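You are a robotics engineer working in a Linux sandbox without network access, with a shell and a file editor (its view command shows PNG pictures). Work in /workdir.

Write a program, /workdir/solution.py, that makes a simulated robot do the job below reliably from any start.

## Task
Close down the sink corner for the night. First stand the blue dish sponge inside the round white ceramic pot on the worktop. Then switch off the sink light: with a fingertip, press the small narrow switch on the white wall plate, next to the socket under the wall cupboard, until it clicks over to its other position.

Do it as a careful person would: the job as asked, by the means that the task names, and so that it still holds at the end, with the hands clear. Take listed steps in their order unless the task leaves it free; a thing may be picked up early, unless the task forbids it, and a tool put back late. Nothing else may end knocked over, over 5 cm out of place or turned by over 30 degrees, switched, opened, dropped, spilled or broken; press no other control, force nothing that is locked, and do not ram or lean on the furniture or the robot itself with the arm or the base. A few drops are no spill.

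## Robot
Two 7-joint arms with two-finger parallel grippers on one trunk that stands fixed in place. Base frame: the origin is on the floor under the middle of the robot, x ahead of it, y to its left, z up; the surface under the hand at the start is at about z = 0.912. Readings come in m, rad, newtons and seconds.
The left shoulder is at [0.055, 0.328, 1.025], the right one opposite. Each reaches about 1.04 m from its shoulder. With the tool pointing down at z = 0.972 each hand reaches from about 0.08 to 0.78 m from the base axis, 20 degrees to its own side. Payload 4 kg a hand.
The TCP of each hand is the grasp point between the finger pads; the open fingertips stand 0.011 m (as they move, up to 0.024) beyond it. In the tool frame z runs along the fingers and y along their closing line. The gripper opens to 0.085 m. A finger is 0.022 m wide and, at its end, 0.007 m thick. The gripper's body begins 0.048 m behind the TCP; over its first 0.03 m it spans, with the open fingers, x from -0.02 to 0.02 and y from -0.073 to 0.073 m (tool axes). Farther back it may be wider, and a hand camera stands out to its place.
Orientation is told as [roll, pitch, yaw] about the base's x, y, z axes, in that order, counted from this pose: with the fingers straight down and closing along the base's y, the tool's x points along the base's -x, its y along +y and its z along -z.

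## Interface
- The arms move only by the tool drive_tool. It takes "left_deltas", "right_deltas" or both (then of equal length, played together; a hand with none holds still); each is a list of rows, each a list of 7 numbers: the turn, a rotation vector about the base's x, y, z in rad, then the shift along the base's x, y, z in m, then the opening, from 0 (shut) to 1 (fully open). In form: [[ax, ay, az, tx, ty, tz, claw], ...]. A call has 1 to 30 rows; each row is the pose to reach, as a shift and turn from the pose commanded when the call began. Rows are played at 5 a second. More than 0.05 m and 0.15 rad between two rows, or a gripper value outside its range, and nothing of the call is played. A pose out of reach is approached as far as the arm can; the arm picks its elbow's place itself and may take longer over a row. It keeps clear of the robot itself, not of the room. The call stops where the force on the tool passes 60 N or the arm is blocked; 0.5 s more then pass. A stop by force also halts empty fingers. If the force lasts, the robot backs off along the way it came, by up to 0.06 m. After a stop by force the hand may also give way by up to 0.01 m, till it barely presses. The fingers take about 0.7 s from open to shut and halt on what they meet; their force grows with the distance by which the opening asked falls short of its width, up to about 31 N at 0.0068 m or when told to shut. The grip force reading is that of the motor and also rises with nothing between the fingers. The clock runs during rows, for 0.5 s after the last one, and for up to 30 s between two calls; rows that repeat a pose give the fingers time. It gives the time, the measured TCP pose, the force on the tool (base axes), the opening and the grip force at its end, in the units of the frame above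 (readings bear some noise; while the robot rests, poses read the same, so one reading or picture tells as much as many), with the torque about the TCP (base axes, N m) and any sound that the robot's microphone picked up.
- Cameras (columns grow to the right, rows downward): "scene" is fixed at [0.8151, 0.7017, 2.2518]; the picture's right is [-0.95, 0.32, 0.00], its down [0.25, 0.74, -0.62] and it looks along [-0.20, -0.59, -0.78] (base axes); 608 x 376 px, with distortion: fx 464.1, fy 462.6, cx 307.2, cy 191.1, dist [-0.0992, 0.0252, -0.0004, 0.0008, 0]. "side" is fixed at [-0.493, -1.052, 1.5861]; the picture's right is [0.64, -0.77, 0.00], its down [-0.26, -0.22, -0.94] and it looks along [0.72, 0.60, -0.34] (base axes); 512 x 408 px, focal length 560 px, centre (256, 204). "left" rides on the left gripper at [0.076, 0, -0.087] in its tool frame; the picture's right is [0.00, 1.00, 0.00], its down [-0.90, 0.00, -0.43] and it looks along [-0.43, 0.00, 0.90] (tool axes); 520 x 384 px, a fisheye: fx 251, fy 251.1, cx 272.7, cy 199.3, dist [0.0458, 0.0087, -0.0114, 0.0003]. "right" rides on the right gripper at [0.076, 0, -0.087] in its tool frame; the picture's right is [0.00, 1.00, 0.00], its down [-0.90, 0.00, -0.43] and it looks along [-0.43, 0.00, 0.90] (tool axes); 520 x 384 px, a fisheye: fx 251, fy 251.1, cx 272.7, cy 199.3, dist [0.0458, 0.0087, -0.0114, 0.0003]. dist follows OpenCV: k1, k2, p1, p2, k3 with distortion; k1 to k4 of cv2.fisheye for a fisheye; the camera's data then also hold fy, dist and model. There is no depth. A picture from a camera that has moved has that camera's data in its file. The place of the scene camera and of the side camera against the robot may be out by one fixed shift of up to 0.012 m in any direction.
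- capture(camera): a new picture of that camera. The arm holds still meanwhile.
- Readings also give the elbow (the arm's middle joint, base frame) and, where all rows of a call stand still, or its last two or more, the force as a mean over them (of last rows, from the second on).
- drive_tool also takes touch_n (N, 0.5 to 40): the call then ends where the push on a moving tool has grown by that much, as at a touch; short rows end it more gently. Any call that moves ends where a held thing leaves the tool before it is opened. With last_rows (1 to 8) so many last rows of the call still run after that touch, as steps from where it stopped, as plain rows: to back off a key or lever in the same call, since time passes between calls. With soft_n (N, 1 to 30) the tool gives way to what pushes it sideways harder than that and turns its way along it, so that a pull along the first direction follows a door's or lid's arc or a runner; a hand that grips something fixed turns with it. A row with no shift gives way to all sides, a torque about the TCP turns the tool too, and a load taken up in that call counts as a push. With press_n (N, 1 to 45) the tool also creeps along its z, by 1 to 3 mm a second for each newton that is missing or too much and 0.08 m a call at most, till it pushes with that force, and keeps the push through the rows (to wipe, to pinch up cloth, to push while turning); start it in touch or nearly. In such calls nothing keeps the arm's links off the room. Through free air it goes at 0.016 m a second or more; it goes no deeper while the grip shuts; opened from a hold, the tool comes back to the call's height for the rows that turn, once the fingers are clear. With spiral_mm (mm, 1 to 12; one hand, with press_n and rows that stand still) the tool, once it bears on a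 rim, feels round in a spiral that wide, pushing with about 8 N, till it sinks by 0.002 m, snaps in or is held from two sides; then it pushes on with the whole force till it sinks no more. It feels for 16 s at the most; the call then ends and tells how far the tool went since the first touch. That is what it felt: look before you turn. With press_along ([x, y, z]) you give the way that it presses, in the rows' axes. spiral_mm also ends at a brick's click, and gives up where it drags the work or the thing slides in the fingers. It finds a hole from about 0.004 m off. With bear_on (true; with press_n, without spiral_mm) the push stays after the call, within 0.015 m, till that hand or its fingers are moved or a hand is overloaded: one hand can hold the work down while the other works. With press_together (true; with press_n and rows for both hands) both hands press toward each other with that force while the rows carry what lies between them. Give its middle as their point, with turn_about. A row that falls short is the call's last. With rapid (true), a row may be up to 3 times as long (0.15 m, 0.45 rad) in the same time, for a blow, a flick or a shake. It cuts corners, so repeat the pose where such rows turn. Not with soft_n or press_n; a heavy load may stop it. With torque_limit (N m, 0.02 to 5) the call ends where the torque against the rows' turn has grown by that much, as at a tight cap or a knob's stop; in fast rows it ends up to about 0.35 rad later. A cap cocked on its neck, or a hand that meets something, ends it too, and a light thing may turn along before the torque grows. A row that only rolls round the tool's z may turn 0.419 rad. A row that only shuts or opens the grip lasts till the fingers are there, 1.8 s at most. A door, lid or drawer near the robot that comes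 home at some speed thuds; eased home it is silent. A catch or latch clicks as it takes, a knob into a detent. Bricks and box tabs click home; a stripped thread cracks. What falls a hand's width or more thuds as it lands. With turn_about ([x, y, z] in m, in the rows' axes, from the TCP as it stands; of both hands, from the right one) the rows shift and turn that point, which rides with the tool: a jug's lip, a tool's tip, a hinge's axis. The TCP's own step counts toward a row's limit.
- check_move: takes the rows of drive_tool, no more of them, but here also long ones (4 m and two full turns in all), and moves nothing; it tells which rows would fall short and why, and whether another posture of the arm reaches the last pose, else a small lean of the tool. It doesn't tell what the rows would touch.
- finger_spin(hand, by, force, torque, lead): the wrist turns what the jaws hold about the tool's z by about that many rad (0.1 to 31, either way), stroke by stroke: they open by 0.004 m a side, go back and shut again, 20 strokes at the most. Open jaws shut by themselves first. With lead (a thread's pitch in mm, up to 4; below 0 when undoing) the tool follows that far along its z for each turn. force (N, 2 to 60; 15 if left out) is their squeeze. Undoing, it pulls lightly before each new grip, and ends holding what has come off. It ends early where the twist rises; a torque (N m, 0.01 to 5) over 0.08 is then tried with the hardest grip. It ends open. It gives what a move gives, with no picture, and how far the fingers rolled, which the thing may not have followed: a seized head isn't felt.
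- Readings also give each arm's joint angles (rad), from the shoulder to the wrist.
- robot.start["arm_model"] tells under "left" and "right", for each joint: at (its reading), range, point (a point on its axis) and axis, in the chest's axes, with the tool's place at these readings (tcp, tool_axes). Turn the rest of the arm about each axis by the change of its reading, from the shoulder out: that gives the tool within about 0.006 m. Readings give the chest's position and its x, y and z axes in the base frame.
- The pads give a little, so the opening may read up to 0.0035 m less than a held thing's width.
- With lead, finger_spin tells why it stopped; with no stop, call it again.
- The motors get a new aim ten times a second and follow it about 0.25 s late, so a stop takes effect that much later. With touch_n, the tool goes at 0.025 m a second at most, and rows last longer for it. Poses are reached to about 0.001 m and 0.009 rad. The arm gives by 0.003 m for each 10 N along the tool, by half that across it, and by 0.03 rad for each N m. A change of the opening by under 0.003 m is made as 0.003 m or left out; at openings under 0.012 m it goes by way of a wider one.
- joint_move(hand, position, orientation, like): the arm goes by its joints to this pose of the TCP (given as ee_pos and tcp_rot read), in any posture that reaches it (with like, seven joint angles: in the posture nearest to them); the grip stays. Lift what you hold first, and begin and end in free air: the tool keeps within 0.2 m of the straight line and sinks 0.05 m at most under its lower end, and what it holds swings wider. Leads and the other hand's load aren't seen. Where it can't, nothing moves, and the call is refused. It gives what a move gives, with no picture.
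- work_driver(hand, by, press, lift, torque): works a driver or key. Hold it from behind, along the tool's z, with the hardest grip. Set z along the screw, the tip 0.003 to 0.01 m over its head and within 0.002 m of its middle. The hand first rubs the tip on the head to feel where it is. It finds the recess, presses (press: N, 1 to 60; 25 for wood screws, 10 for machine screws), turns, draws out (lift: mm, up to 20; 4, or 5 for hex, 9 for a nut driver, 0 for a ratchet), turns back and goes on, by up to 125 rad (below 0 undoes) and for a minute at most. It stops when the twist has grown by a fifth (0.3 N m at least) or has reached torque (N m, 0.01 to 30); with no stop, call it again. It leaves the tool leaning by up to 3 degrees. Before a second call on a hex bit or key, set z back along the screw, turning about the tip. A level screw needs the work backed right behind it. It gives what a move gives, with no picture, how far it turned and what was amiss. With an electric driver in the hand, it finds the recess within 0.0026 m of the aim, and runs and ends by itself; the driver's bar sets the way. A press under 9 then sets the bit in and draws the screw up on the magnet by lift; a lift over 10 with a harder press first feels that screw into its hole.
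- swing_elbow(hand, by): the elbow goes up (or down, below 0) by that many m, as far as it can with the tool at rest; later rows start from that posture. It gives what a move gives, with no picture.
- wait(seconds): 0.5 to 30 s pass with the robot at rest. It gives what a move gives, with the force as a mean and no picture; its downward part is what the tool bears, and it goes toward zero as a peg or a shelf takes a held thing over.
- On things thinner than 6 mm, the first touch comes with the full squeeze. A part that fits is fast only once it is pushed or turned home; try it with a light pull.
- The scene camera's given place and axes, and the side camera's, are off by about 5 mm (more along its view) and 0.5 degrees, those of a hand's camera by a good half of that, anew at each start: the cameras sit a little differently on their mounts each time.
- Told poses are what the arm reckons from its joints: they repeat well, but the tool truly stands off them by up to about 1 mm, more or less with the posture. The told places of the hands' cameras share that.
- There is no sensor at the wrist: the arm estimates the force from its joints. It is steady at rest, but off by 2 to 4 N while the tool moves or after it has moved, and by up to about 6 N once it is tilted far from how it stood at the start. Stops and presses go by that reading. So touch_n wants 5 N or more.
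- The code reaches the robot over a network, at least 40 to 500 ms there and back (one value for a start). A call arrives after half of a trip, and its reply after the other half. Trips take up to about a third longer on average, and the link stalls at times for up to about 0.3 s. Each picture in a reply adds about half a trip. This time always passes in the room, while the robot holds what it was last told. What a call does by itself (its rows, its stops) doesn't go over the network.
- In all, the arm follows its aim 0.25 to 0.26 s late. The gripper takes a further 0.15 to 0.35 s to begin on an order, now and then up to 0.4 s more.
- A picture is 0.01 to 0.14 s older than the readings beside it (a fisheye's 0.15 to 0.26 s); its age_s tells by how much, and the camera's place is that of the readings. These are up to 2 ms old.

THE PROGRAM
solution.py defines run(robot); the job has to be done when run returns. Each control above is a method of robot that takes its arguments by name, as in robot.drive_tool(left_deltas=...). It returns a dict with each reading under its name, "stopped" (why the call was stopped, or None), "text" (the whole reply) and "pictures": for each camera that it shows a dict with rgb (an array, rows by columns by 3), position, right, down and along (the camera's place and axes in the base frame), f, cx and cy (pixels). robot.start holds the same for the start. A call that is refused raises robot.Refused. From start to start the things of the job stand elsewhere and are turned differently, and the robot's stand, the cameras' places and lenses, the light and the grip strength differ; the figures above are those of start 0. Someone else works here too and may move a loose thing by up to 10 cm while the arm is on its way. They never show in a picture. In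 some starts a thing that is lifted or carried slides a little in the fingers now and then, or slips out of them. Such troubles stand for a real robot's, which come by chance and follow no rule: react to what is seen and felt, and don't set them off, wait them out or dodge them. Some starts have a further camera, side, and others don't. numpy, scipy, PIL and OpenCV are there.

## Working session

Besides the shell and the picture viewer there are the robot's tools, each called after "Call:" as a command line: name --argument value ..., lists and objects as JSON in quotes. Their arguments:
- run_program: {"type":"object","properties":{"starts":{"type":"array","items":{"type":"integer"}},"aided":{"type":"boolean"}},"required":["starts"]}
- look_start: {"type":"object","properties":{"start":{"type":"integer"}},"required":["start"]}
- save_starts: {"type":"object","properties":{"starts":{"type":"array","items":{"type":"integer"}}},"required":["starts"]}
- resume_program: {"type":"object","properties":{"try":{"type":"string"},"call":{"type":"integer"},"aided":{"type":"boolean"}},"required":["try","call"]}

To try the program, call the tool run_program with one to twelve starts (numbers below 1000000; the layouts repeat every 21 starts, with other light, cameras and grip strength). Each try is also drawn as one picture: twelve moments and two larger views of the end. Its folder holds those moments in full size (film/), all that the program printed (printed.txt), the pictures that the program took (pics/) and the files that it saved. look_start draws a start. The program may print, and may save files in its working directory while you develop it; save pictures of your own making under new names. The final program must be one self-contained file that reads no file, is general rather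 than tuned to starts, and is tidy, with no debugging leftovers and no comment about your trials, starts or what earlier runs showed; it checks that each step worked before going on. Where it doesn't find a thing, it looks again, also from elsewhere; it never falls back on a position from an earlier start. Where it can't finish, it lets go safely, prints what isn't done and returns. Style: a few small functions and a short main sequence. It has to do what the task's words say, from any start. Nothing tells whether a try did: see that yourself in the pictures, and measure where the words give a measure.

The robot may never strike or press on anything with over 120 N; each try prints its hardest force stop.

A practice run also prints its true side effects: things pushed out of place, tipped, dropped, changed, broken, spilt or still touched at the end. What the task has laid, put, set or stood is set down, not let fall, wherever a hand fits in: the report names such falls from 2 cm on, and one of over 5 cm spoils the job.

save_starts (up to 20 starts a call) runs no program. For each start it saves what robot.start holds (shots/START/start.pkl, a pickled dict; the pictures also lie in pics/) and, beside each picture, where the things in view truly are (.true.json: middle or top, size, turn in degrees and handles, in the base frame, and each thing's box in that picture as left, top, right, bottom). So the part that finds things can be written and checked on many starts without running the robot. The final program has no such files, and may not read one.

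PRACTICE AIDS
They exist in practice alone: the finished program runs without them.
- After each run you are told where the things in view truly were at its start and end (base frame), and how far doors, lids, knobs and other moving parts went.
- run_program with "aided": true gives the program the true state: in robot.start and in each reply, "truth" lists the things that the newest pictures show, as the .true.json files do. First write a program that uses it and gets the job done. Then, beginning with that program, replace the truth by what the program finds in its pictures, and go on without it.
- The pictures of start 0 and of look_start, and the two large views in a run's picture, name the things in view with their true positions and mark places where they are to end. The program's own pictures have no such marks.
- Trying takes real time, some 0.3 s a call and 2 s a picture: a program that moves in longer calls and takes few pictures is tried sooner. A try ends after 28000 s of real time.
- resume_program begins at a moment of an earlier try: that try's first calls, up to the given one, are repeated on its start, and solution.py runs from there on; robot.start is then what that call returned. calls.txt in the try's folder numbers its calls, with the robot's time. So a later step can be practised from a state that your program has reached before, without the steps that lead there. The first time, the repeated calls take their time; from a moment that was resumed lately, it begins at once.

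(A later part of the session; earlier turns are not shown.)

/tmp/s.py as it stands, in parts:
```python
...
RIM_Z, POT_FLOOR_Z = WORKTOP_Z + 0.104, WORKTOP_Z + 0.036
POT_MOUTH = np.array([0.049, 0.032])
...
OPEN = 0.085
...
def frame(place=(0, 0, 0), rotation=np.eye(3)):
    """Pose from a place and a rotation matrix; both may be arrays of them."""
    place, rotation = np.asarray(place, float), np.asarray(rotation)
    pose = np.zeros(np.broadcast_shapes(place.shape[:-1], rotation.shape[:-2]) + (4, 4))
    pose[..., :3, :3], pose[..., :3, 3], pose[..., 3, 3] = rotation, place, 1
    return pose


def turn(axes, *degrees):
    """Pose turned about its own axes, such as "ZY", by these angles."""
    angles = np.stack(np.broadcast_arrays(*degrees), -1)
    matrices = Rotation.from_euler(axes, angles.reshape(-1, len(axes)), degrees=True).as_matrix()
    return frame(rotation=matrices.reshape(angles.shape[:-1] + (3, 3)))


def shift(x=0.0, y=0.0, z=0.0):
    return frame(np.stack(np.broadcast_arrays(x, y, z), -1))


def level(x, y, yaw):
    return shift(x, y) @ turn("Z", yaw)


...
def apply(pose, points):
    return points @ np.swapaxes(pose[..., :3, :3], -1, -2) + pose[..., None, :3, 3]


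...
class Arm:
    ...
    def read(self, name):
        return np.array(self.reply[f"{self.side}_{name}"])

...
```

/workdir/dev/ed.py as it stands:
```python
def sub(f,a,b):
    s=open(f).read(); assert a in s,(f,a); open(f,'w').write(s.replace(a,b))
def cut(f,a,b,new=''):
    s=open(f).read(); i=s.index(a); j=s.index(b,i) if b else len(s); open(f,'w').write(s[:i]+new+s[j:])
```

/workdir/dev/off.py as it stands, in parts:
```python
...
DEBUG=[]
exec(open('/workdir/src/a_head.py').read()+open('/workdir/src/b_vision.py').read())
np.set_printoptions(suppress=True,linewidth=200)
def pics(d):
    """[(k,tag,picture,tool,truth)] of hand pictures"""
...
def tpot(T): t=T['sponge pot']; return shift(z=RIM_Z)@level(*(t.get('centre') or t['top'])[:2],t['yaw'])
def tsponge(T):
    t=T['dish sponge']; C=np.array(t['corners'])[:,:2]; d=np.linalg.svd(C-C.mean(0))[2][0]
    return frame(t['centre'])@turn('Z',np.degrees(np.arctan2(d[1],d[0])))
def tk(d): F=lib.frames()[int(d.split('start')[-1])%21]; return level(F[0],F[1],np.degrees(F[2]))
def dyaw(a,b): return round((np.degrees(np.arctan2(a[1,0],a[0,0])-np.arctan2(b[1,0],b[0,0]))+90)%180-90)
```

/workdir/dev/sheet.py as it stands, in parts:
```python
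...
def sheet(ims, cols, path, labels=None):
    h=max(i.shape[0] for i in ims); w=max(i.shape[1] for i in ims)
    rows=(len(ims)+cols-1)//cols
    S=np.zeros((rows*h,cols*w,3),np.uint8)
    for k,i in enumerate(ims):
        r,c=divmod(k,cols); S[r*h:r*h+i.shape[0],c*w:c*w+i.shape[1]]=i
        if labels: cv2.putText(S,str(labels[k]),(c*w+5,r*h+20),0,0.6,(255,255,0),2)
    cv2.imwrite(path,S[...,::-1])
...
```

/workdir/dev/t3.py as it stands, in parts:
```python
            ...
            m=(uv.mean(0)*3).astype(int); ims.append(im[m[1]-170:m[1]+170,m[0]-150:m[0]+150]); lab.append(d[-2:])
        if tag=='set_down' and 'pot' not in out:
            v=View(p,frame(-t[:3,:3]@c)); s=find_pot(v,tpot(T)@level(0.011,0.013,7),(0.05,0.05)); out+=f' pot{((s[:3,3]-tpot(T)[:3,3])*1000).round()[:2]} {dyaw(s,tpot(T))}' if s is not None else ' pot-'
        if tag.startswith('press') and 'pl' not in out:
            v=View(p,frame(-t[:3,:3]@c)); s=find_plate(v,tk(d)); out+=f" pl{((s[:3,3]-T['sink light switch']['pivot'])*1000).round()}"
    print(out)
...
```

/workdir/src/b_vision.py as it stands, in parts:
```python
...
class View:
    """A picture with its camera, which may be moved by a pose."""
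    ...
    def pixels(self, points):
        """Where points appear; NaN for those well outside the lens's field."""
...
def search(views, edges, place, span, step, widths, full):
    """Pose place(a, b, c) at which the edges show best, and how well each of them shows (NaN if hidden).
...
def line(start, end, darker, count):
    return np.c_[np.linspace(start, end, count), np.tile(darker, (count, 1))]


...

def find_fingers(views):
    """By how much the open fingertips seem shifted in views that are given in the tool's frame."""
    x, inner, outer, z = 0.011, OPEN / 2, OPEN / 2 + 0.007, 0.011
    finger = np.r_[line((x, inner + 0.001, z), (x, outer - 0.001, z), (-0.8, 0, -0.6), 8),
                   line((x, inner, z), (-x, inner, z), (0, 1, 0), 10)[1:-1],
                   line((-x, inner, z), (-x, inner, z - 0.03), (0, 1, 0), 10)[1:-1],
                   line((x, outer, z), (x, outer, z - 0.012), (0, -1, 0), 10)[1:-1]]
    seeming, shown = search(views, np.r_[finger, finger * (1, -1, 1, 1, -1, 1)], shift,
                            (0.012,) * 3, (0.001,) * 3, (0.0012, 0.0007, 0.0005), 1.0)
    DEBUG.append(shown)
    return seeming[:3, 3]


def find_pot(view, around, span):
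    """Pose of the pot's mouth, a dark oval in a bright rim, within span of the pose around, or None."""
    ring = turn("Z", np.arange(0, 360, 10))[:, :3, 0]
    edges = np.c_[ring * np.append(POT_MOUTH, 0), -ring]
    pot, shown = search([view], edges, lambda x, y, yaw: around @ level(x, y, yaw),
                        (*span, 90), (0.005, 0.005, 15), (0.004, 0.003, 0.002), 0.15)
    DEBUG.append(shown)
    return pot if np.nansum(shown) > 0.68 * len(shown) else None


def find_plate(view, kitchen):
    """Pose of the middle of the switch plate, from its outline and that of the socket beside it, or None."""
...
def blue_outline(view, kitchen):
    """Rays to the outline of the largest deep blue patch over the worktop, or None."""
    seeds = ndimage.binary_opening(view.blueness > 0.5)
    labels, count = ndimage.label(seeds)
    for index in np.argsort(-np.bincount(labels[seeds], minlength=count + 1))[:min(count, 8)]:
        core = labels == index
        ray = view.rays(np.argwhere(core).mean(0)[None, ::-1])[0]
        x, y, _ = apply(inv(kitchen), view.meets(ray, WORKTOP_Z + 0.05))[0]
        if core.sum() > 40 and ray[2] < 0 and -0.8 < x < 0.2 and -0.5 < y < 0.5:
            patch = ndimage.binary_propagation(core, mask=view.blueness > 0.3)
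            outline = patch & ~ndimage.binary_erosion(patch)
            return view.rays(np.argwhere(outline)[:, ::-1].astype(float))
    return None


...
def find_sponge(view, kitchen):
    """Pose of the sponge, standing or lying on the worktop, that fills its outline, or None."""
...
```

View /workdir/dev/log.png

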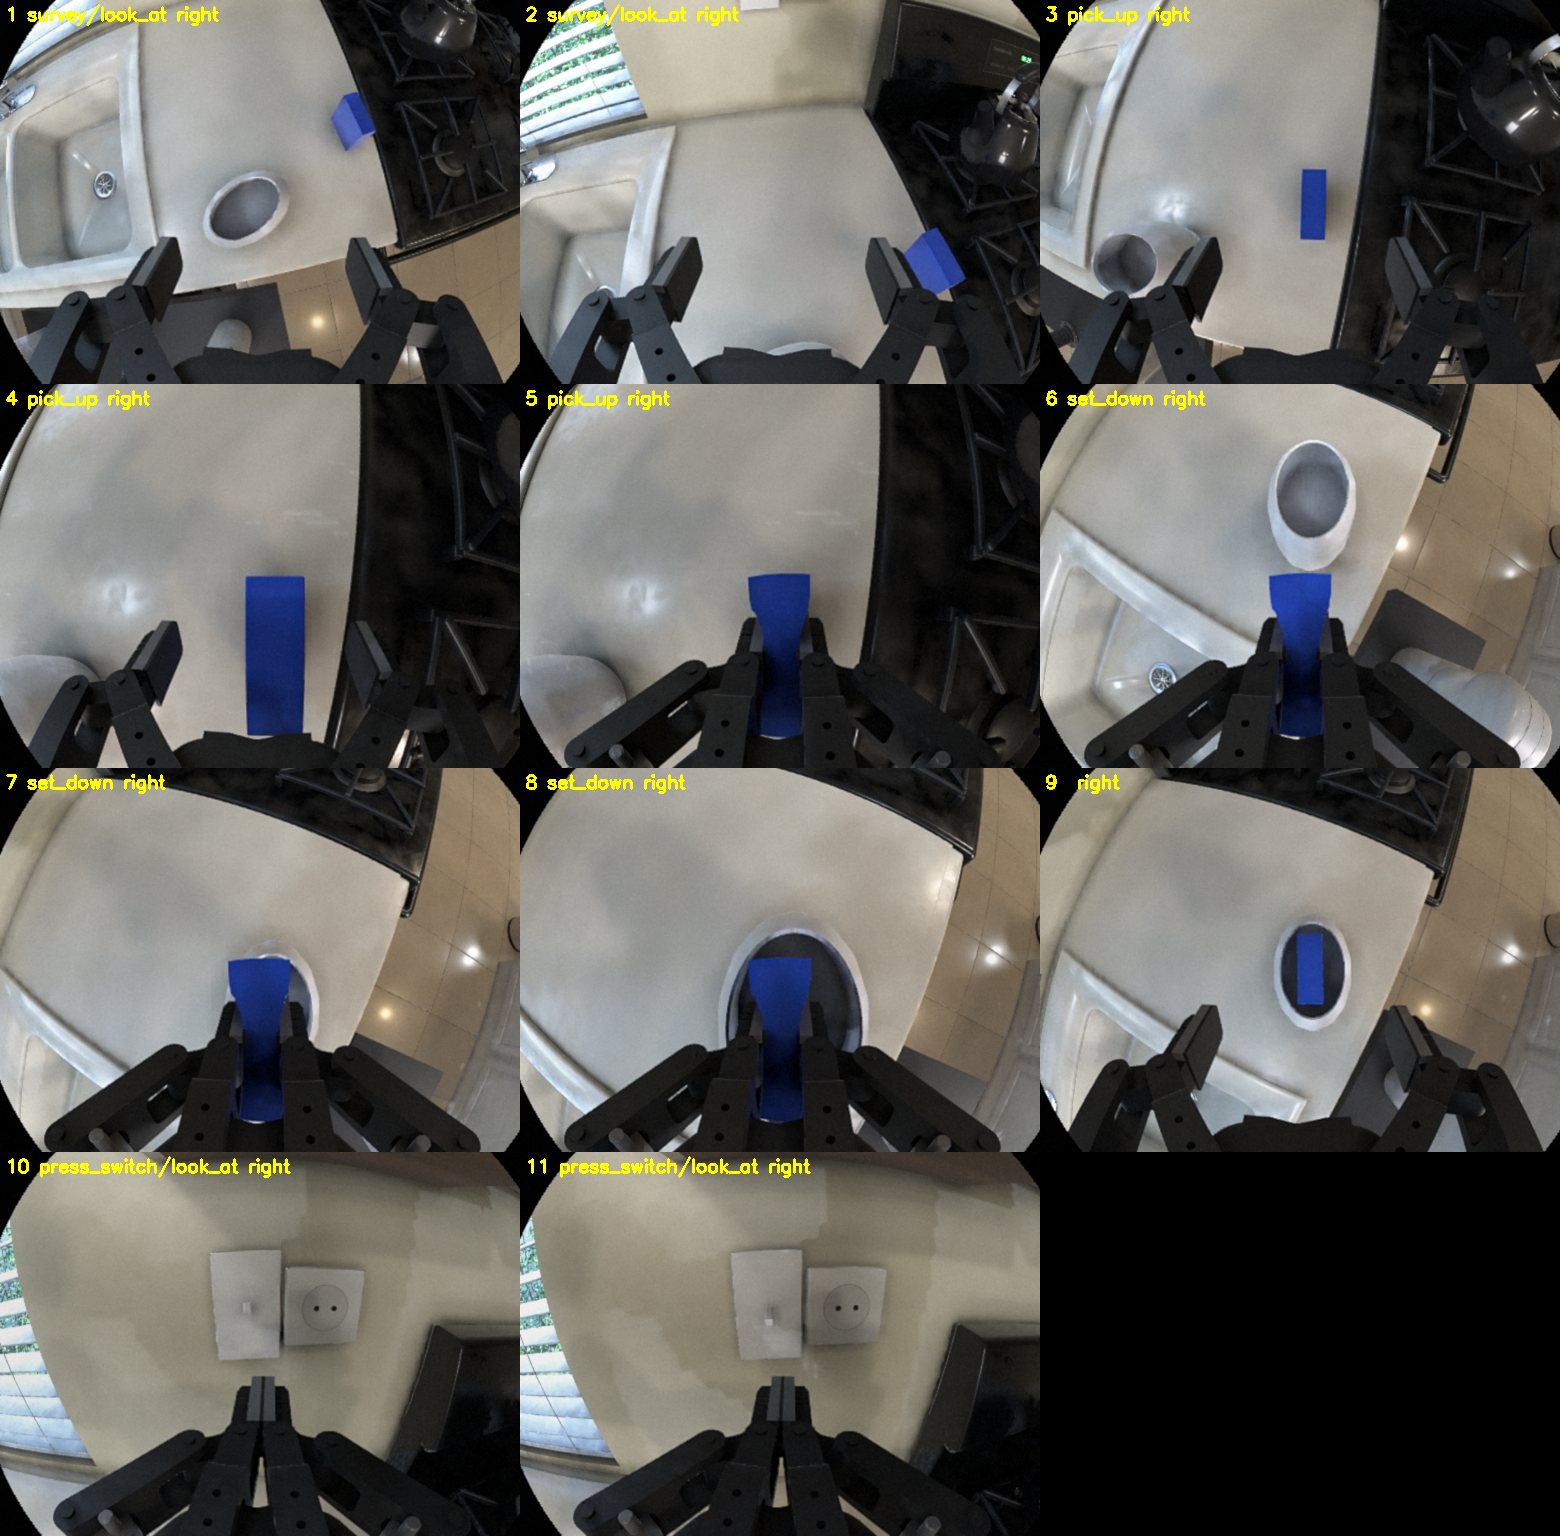

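```bash
cd /workdir/dev && cat > t4.py <<'E'
from off import *
ims=[];lab=[]
x, inner, outer, z = 0.011, OPEN / 2, OPEN / 2 + 0.007, 0.011
for d in sorted(glob.glob('/workdir/runs/00[78]_*'))[:8]:
    P,st=pics(d); V=[View(p,inv(t)) for k,tag,p,t,T in P[:2]]; c=find_fingers(V); sh=DEBUG[-1].reshape(2,2,4,8).mean(-1); print(d[-2:],(c*1000).round(1),sh.round(2).tolist())
    v=V[0]; p=P[0][2]; S=6
    im=cv2.resize((255*(p['rgb']/255.)**0.6).astype(np.uint8),None,fx=S,fy=S,interpolation=cv2.INTER_CUBIC)
    for s in(1,-1):
        for a,b in(((x,inner,z),(x,outer,z)),((x,inner,z),(-x,inner,z)),((-x,inner,z),(-x,inner,z-.03)),((x,outer,z),(x,outer,z-.012))):
            for u in v.pixels(np.linspace(a,b,8)*(1,s,1)+c): cv2.circle(im,tuple((u*S+(S-1)/2).round().astype(int)),1,(255,0,0),-1)
    ims.append(np.hstack([im[220*S:330*S,120*S:195*S],im[220*S:330*S,330*S:405*S]])); lab.append(d[-2:])
lib.sheet(ims[:4],2,'/workdir/dev/log.png',lab)
E
python t4.py
```

```text
13 [-2.3 -0.2  1.9] [[[0.3199999928474426, 0.4699999988079071, 0.07000000029802322, -0.10999999940395355], [0.3400000035762787, 0.3499999940395355, 0.3700000047683716, 0.15000000596046448]], [[0.3499999940395355, 0.2800000011920929, 0.23000000417232513, 0.07999999821186066], [0.38999998569488525, 0.6200000047683716, 0.15000000596046448, 0.11999999731779099]]]
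t7 [-2.7  0.8 -5.8] [[[0.5, 0.27000001072883606, 0.12999999523162842, 0.07000000029802322], [0.36000001430511475, 0.6499999761581421, 0.28999999165534973, 0.1599999964237213]], [[0.3199999928474426, 0.4099999964237213, 0.12999999523162842, 0.07999999821186066], [0.28999999165534973, 0.5, 0.4300000071525574, 0.12999999523162842]]]
t8 [-2.7 -0.2  1.3] [[[0.30000001192092896, 0.4000000059604645, 0.1599999964237213, 0.11999999731779099], [0.4300000071525574, 0.5799999833106995, -0.009999999776482582, 0.1599999964237213]], [[-0.0, 0.03999999910593033, 0.10999999940395355, -0.009999999776482582], [0.28999999165534973, 0.550000011920929, 0.23999999463558197, 0.15000000596046448]]]
42 [-0.6 -2.6 -6.1] [[[0.23999999463558197, 0.41999998688697815, 0.2800000011920929, -0.09000000357627869], [0.49000000953674316, 0.6100000143051147, 0.05000000074505806, 0.05999999865889549]], [[0.10999999940395355, 0.3700000047683716, 0.25, 0.07000000029802322], [0.3799999952316284, 0.4399999976158142, 0.23000000417232513, 0.11999999731779099]]]
43 [ 3.7  1.8 -6.1] [[[0.36000001430511475, 0.47999998927116394, 0.07000000029802322, 0.05000000074505806], [0.0, 0.5899999737739563, 0.6399999856948853, 0.009999999776482582]], [[0.23000000417232513, 0.4000000059604645, 0.3400000035762787, 0.07999999821186066], [-0.009999999776482582, 0.5899999737739563, 0.6299999952316284, 0.009999999776482582]]]
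44 [-0.3 -5.  -1. ] [[[0.3799999952316284, 0.4000000059604645, 0.12999999523162842, 0.1899999976158142], [0.4699999988079071, 0.6000000238418579, 0.1899999976158142, 0.12999999523162842]], [[0.3799999952316284, 0.36000001430511475, 0.20000000298023224, 0.07999999821186066], [0.3799999952316284, 0.5, 0.3100000023841858, 0.10999999940395355]]]
45 [ 0.4  2.2 -3.2] [[[0.46000000834465027, 0.5199999809265137, -0.029999999329447746, 0.009999999776482582], [0.5, 0.6600000262260437, 0.11999999731779099, 0.05999999865889549]], [[0.4000000059604645, 0.38999998569488525, 0.05000000074505806, 0.03999999910593033], [0.20999999344348907, 0.18000000715255737, 0.05000000074505806, 0.0]]]
46 [-2.2 -0.9 -1.3] [[[0.10999999940395355, 0.41999998688697815, 0.3199999928474426, 0.1599999964237213], [0.4399999976158142, 0.6499999761581421, 0.07000000029802322, 0.23000000417232513]], [[0.07000000029802322, 0.44999998807907104, 0.28999999165534973, 0.09000000357627869], [0.3400000035762787, 0.5600000023841858, 0.20000000298023224, 0.12999999523162842]]]
```

View /workdir/dev/log.png

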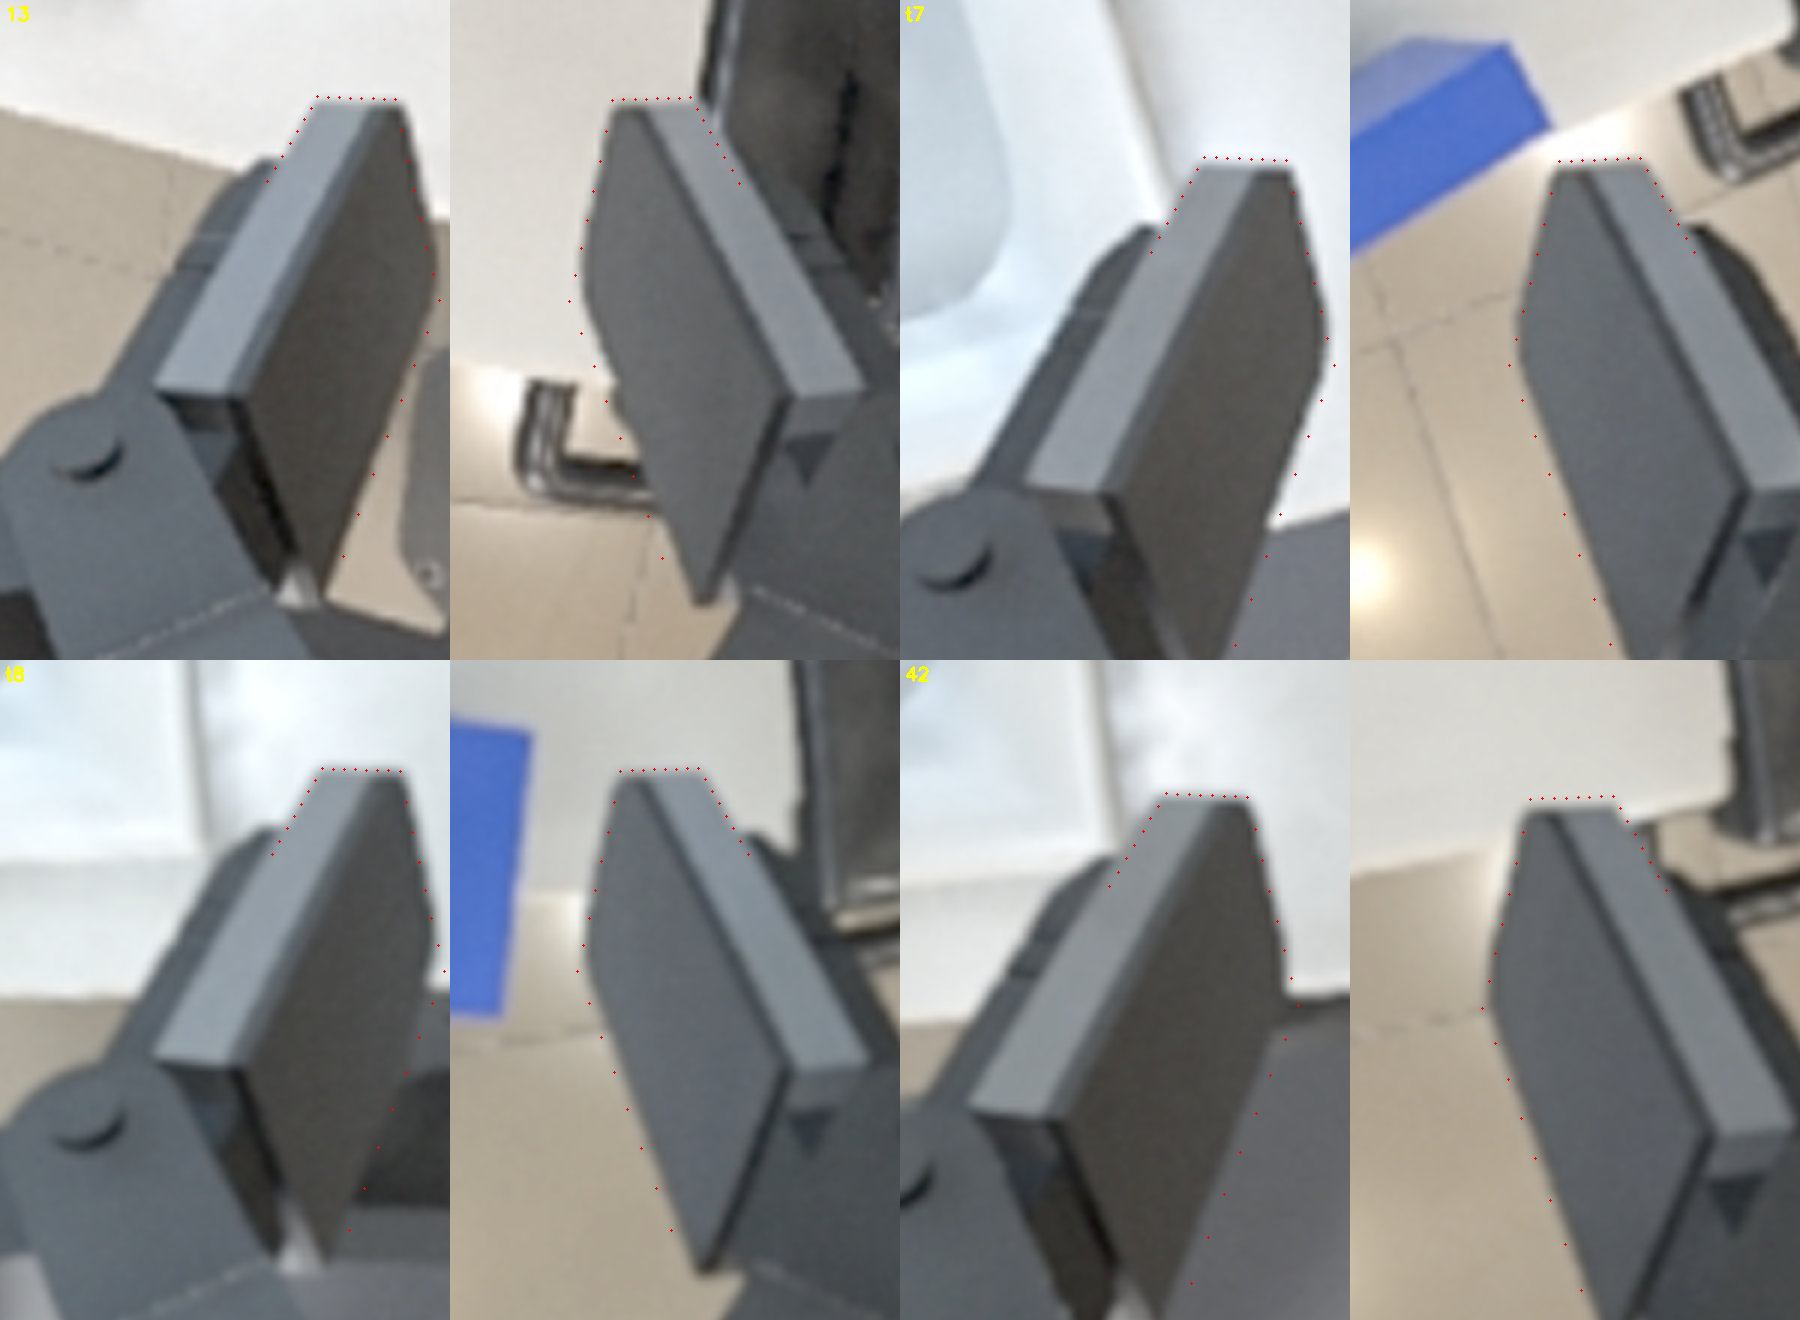

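```bash
cd /workdir/dev && cat > t5.py <<'E'
from off import *
from multiprocessing import Pool
def ff(views,x,inner,outer,z):
    finger = np.r_[line((x, inner + 0.001, z), (x, outer - 0.001, z), (-0.8, 0, -0.6), 8),
                   line((x, inner, z), (-x, inner, z), (0, 1, 0), 10)[1:-1],
                   line((-x, inner, z), (-x, inner, z - 0.03), (0, 1, 0), 10)[1:-1],
                   line((x, outer, z), (x, outer, z - 0.008), (0, -1, 0), 10)[1:-1]]
    seeming, shown = search(views, np.r_[finger, finger * (1, -1, 1, 1, -1, 1)], shift,
                            (0.012,) * 3, (0.0015,) * 3, (0.0015, 0.0007, 0.0005), 1.0)
    return seeming[:3,3],np.nanmean(shown)
D=[]
for d in sorted(glob.glob('/workdir/runs/00[78]_*')):
    P,st=pics(d); D.append([View(p,inv(t)) for k,tag,p,t,T in P[:2]])
def f(a):
    R=[ff(V,*a) for V in D]; c=np.array([r[0] for r in R])
    return a,np.mean([r[1] for r in R]),(c.mean(0)*1000).round(1),(c.std(0)*1000).round(1)
with Pool(4) as pool:
    R=pool.map(f,[(x,i,i+t,0.011) for x in(0.0102,0.0106,0.011) for i in(0.0425,0.043,0.0435,0.044) for t in(0.0055,0.006,0.0065,0.007)])
for r in sorted(R,key=lambda r:-r[1])[:14]: print(np.round(r[0],4),round(r[1],3),*r[2:])
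E
nproc; time python t5.py
```

```text
2
[0.0102 0.0425 0.0495 0.011 ] 0.344 [ 0.2 -0.2 -2.7] [2.4 2.2 3.6]
[0.0102 0.043  0.05   0.011 ] 0.342 [-0.6 -0.2 -1.6] [2.4 2.2 3.6]
[0.0102 0.0435 0.0505 0.011 ] 0.339 [-1.5 -0.2 -0.4] [2.4 2.3 3.5]
[0.0102 0.044  0.051  0.011 ] 0.335 [-2.4 -0.2  0.9] [2.4 2.3 3.6]
[0.0102 0.044  0.0495 0.011 ] 0.333 [-2.6 -0.2  0.9] [2.3 2.3 3.5]
[0.0102 0.0435 0.049  0.011 ] 0.33 [-1.8 -0.2 -0.3] [2.3 2.3 3.5]
[0.0106 0.0435 0.0505 0.011 ] 0.328 [-1.6 -0.2 -0.6] [2.4 2.3 3.6]
[0.0106 0.044  0.051  0.011 ] 0.327 [-2.4 -0.2  0.5] [2.4 2.3 3.6]
[0.0102 0.044  0.05   0.011 ] 0.327 [-2.5 -0.1  0.8] [2.2 2.4 3.5]
[0.0102 0.0425 0.049  0.011 ] 0.326 [ 0.3 -0.2 -2.8] [2.3 2.2 3.5]
[0.0106 0.043  0.05   0.011 ] 0.326 [-0.8 -0.2 -1.8] [2.4 2.2 3.6]
[0.0102 0.043  0.0495 0.011 ] 0.325 [-0.6 -0.2 -1.6] [2.3 2.2 3.5]
[0.0102 0.043  0.0485 0.011 ] 0.325 [-0.9 -0.1 -1.5] [2.3 2.3 3.5]
[0.0102 0.044  0.0505 0.011 ] 0.325 [-2.6 -0.2  0.9] [2.3 2.3 3.6]
real	1m31.497s
user	2m21.434s
sys	0m36.833s
```

```bash
cd /workdir/dev && python - <<'E'
from ed import *
f='/workdir/src/b_vision.py'
cut(f,'def find_fingers','def find_pot','''def find_fingers(views):
    """By how much the open fingertips seem shifted in views that are given in the tool's frame."""
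    x, inner, outer, z = 0.010, 0.0435, 0.0505, 0.011
    finger = np.r_[line((x, inner + 0.001, z), (x, outer - 0.001, z), (-0.8, 0, -0.6), 8),
                   line((x, inner, z), (-x, inner, z), (0, 1, 0), 10)[1:-1],
                   line((-x, inner, z), (-x, inner, z - 0.03), (0, 1, 0), 10)[1:-1],
                   line((x, outer, z), (x, outer, z - 0.008), (0, -1, 0), 10)[1:-1]]
    seeming, shown = search(views, np.r_[finger, finger * (1, -1, 1, 1, -1, 1)], shift,
                            (0.012,) * 3, (0.0015,) * 3, (0.0015, 0.0007, 0.0005), 1.0)
    DEBUG.append(shown)
    return seeming[:3, 3]


''')
E
cat > t6.py <<'E'
from off import *
src=open('/workdir/src/b_vision.py').read()
D=[]
for d in sorted(glob.glob('/workdir/runs/00[78]_*')):
    P,st=pics(d); c=find_fingers([View(p,inv(t)) for k,tag,p,t,T in P[:2]]); D.append((d,P,c))
pickle.dump([(d,c) for d,P,c in D],open('cal.pkl','wb'))
E={}
for d,P,c in D:
    seen=set()
    for k,tag,p,t,T in P:
        if tag in seen and 'survey' not in tag: continue
        seen.add(tag); v=View(p,frame(-t[:3,:3]@c)); ah=np.cross(t[:3,1],(0,0,-1)); M=np.array([ah,t[:3,1],(0,0,1)])
        if tag=='set_down':
            s=find_pot(v,tpot(T)@level(0.011,0.013,7),(0.05,0.05))
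            if s is not None: E.setdefault('pot',[]).append(M@(s-tpot(T))[:3,3])
        if tag.startswith('press'): E.setdefault('plate',[]).append(find_plate(v,tk(d))[:3,3]-T['sink light switch']['pivot'])
for k,e in E.items(): e=np.array(e)*1000; print(k,e.mean(0).round(1),e.std(0).round(1),abs(e).max(0).round(1))
for name,a,b in (('base','',''),('0.25','> 0.3)','> 0.25)'),('rel.3','> 0.3)','> 0.3+np.median(view.blueness))'),('rel.25','> 0.3)','> 0.25+np.median(view.blueness))'),('rel.2','> 0.3)','> 0.2+np.median(view.blueness))'),('rel.15','> 0.3)','> 0.15+np.median(view.blueness))')):
    exec(src.replace(a,b) if a else src); E={}
    for d,P,c in D:
        seen=set()
        for k,tag,p,t,T in P:
            if tag in seen or tag not in('pick_up','survey/look_at'): continue
            seen.add(tag); v=View(p,frame(-t[:3,:3]@c)); ah=np.cross(t[:3,1],(0,0,-1)); M=np.array([ah,t[:3,1],(0,0,1)])
            s=find_sponge(v,tk(d))
            if s is None: print('none',d,tag,DEBUG[-1]); continue
            E.setdefault(tag,[]).append([*(M@(s-tsponge(T))[:3,3])*1000,dyaw(s,tsponge(T)),DEBUG[-1][0],min(DEBUG[-1][1:])-DEBUG[-1][0]])
    for k,e in E.items(): e=np.array(e); print(name,k,e.mean(0).round(1),e.std(0).round(1),abs(e).max(0).round(1),e[:,-1].min().round(1))
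E
python t6.py
```

```text
pot [ 2.4 -0.3  0. ] [1.6 1.  0. ] [5.  1.9 0. ]
plate [2.1 0.5 0.9] [1.4 1.3 1.4] [3.5 2.5 3.6]
base survey/look_at [2.6 0.3 0.  0.2 2.6 4.4] [2.2 2.5 0.  2.2 1.  1.2] [7.8 5.4 0.  6.  4.7 5.7] 1.4
base pick_up [ 2.9 -0.4  0.  -0.1  1.9  4. ] [1.3 0.9 0.  0.8 0.9 1.6] [5.2 2.  0.  2.  4.1 6.2] 1.3
0.25 survey/look_at [ 2.5  0.2  0.  -0.2  1.9  4.5] [1.6 2.2 0.  1.3 0.4 1.4] [6.2 5.3 0.  2.  2.7 6. ] 1.0
0.25 pick_up [ 2.4 -0.4  0.   0.1  1.3  4.1] [1.  0.9 0.  0.3 0.4 1.7] [4.5 2.1 0.  1.  2.1 6.2] 1.0
rel.3 survey/look_at [2.7 0.3 0.  0.  2.2 4.5] [1.7 2.3 0.  1.3 0.6 1.3] [6.9 5.4 0.  3.  3.3 6.1] 1.4
rel.3 pick_up [ 2.6 -0.4  0.  -0.1  1.5  4.1] [1.2 0.8 0.  0.6 0.8 1.7] [5.2 2.1 0.  1.  4.1 6.2] 1.0
rel.25 survey/look_at [ 2.5  0.2  0.  -0.2  1.7  4.5] [1.6 2.2 0.  1.1 0.4 1.4] [6.1 5.2 0.  2.  2.1 6.1] 0.9
rel.25 pick_up [ 2.3 -0.4  0.  -0.2  1.1  4.1] [1.  0.9 0.  0.5 0.4 1.8] [4.2 2.2 0.  1.  2.1 6.2] 0.6
rel.2 survey/look_at [ 2.5  0.1  0.  -0.1  1.3  4.5] [1.4 2.1 0.  1.1 0.3 1.6] [5.5 5.1 0.  2.  2.  6.1] 0.3
rel.2 pick_up [ 2.2 -0.4  0.  -0.1  0.8  4.1] [0.9 0.8 0.  0.5 0.4 1.8] [3.9 2.3 0.  1.  1.6 6.2] 0.3
rel.15 survey/look_at [ 2.4  0.2  0.  -0.2  1.1  4.4] [1.4 2.  0.  1.4 0.6 1.7] [5.4 5.3 0.  4.  3.  5.9] 0.3
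rel.15 pick_up [ 2.7 -0.5 -0.8 -0.1  0.7  3.9] [2.7 0.8 3.  0.8 0.4 1.8] [12.2  2.2 12.   2.   2.   6.2] 0.0
```

```bash
cd /workdir/dev && python - <<'E'
from ed import *
f='/workdir/src/b_vision.py'
cut(f,'    x, inner, outer, z = 0.010','    seeming, shown','''    front, back, inner, outer, z = 0.0085, -0.0115, 0.0435, 0.0505, 0.009
    finger = np.r_[line((front, inner + 0.001, z), (front, outer - 0.001, z), (-0.8, 0, -0.6), 8),
                   line((front, inner, z), (back, inner, z), (0, 1, 0), 10)[1:-1],
                   line((back, inner, z), (back, inner, z - 0.03), (0, 1, 0), 10)[1:-1],
                   line((front, outer, z), (front, outer, z - 0.008), (0, -1, 0), 10)[1:-1]]
''')
sub(f,'view.blueness > 0.3)','view.blueness > np.median(view.blueness) + 0.23)')
E
cat > t7.py <<'E'
from off import *
D=[];ims=[];lab=[]
for d in sorted(glob.glob('/workdir/runs/00[78]_*')):
    P,st=pics(d); c=find_fingers([View(p,inv(t)) for k,tag,p,t,T in P[:2]]); D.append((d,c))
    for k,tag,p,t,T in P[:2]:
        v=View(p,frame(-t[:3,:3]@c))
        ring = turn("Z", np.arange(0, 360, 10))[:, :3, 0]; edges = np.c_[ring * np.append(POT_MOUTH, 0), -ring]
        K=tk(d)@shift(-0.32,-0.02,RIM_Z); tp=tpot(T)
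        def place(x,y,yaw):
            q=K@level(x,y,yaw); near=norm(q[...,:2,3]-tp[:2,3],axis=-1)<0.04; q[...,2,3]+=near*5; return q
        pot,sh=search([v],edges,place,(0.30,0.22,90),(0.005,0.005,15),(0.004,0.003,0.002),0.15)
        pot2,sh2=search([v],edges,lambda x,y,a:tp@level(x,y,a),(0.02,0.02,30),(0.005,0.005,15),(0.004,0.003,0.002),0.15)
        f=lambda s:f'{np.nansum(s)/36:.2f} vis{np.isfinite(s).mean():.2f} worst{ndimage.uniform_filter1d(np.nan_to_num(s,nan=0),6,mode="wrap").min():.2f}'
        print(d[-2:],k,'false',f(sh),'true',f(sh2),((pot2-tp)[:2,3]*1000).round())
        im=p['rgb'].copy()
        for q,col in((pot,(255,0,0)),(pot2,(0,255,0))):
            for u in v.pixels(apply(q,edges[:,:3])):
                if np.isfinite(u).all(): cv2.circle(im,tuple(u.round().astype(int)),1,col,-1)
        ims.append(cv2.resize(im,None,fx=.65,fy=.65,interpolation=cv2.INTER_AREA)); lab.append(d[-2:])
pickle.dump(D,open('cal.pkl','wb'))
lib.sheet(ims,6,'/workdir/dev/log.png',lab)
E
time python t7.py
```

```text
13 1 false 0.66 vis1.00 worst0.19 true 0.00 vis0.00 worst0.00 [ 3. 47.]
13 2 false 0.58 vis1.00 worst0.22 true 0.79 vis1.00 worst0.44 [2. 2.]
t7 1 false 0.58 vis1.00 worst0.21 true 0.62 vis0.75 worst0.00 [0. 3.]
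t7 2 false 0.60 vis1.00 worst0.02 true 0.80 vis1.00 worst0.54 [1. 1.]
t8 1 false 0.55 vis1.00 worst0.12 true 0.97 vis1.00 worst0.94 [ 2. -1.]
t8 2 false 0.53 vis1.00 worst-0.04 true 0.75 vis1.00 worst-0.10 [-1.  1.]
42 1 false 0.58 vis1.00 worst0.23 true 0.61 vis0.69 worst0.00 [-1. -2.]
42 2 false 0.58 vis1.00 worst-0.04 true 0.69 vis1.00 worst0.24 [-2. -1.]
43 1 false 0.60 vis1.00 worst0.15 true 0.89 vis1.00 worst0.60 [-1.  3.]
43 2 false 0.59 vis1.00 worst0.07 true 0.96 vis1.00 worst0.89 [-3.  1.]
44 1 false 0.64 vis1.00 worst0.09 true 0.98 vis1.00 worst0.91 [-0.  2.]
44 2 false 0.60 vis1.00 worst0.13 true 0.32 vis0.47 worst0.00 [  9. -15.]
45 1 false 0.59 vis1.00 worst0.35 true 0.91 vis1.00 worst0.61 [-1.  3.]
45 2 false 0.58 vis1.00 worst-0.03 true 0.59 vis1.00 worst0.11 [-12.  15.]
46 1 false 0.54 vis1.00 worst0.06 true 0.88 vis1.00 worst0.62 [ 3. -2.]
46 2 false 0.60 vis1.00 worst-0.04 true 0.86 vis1.00 worst0.53 [ 2. -1.]
47 1 false 0.63 vis1.00 worst0.11 true 0.70 vis0.89 worst0.12 [5. 4.]
47 2 false 0.64 vis1.00 worst0.11 true 0.80 vis1.00 worst0.47 [6. 5.]
48 1 false 0.58 vis1.00 worst0.19 true 0.82 vis1.00 worst0.48 [-0. -2.]
48 2 false 0.59 vis1.00 worst-0.06 true 0.88 vis1.00 worst0.61 [-1. -1.]
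51 1 false 0.59 vis1.00 worst0.02 true 0.87 vis1.00 worst0.67 [-1.  1.]
51 2 false 0.57 vis1.00 worst0.24 true 0.95 vis1.00 worst0.86 [-1.  2.]
52 1 false 0.55 vis1.00 worst0.04 true 0.93 vis1.00 worst0.81 [-1. -1.]
52 2 false 0.55 vis1.00 worst0.25 true 0.60 vis1.00 worst0.20 [-18.   0.]
53 1 false 0.54 vis1.00 worst0.16 true 0.84 vis1.00 worst0.62 [ 6. -3.]
53 2 false 0.54 vis1.00 worst0.13 true 0.79 vis1.00 worst0.61 [ 1. -1.]
54 1 false 0.54 vis1.00 worst0.12 true 0.87 vis1.00 worst0.71 [ 1. -1.]
54 2 false 0.49 vis1.00 worst-0.02 true 0.80 vis1.00 worst0.43 [-1. -1.]
56 1 false 0.51 vis1.00 worst0.09 true 0.55 vis0.58 worst0.00 [-2.  0.]
56 2 false 0.58 vis1.00 worst-0.00 true 0.76 vis1.00 worst0.39 [-3.  1.]
real	0m36.717s
user	0m31.856s
sys	0m4.654s
```

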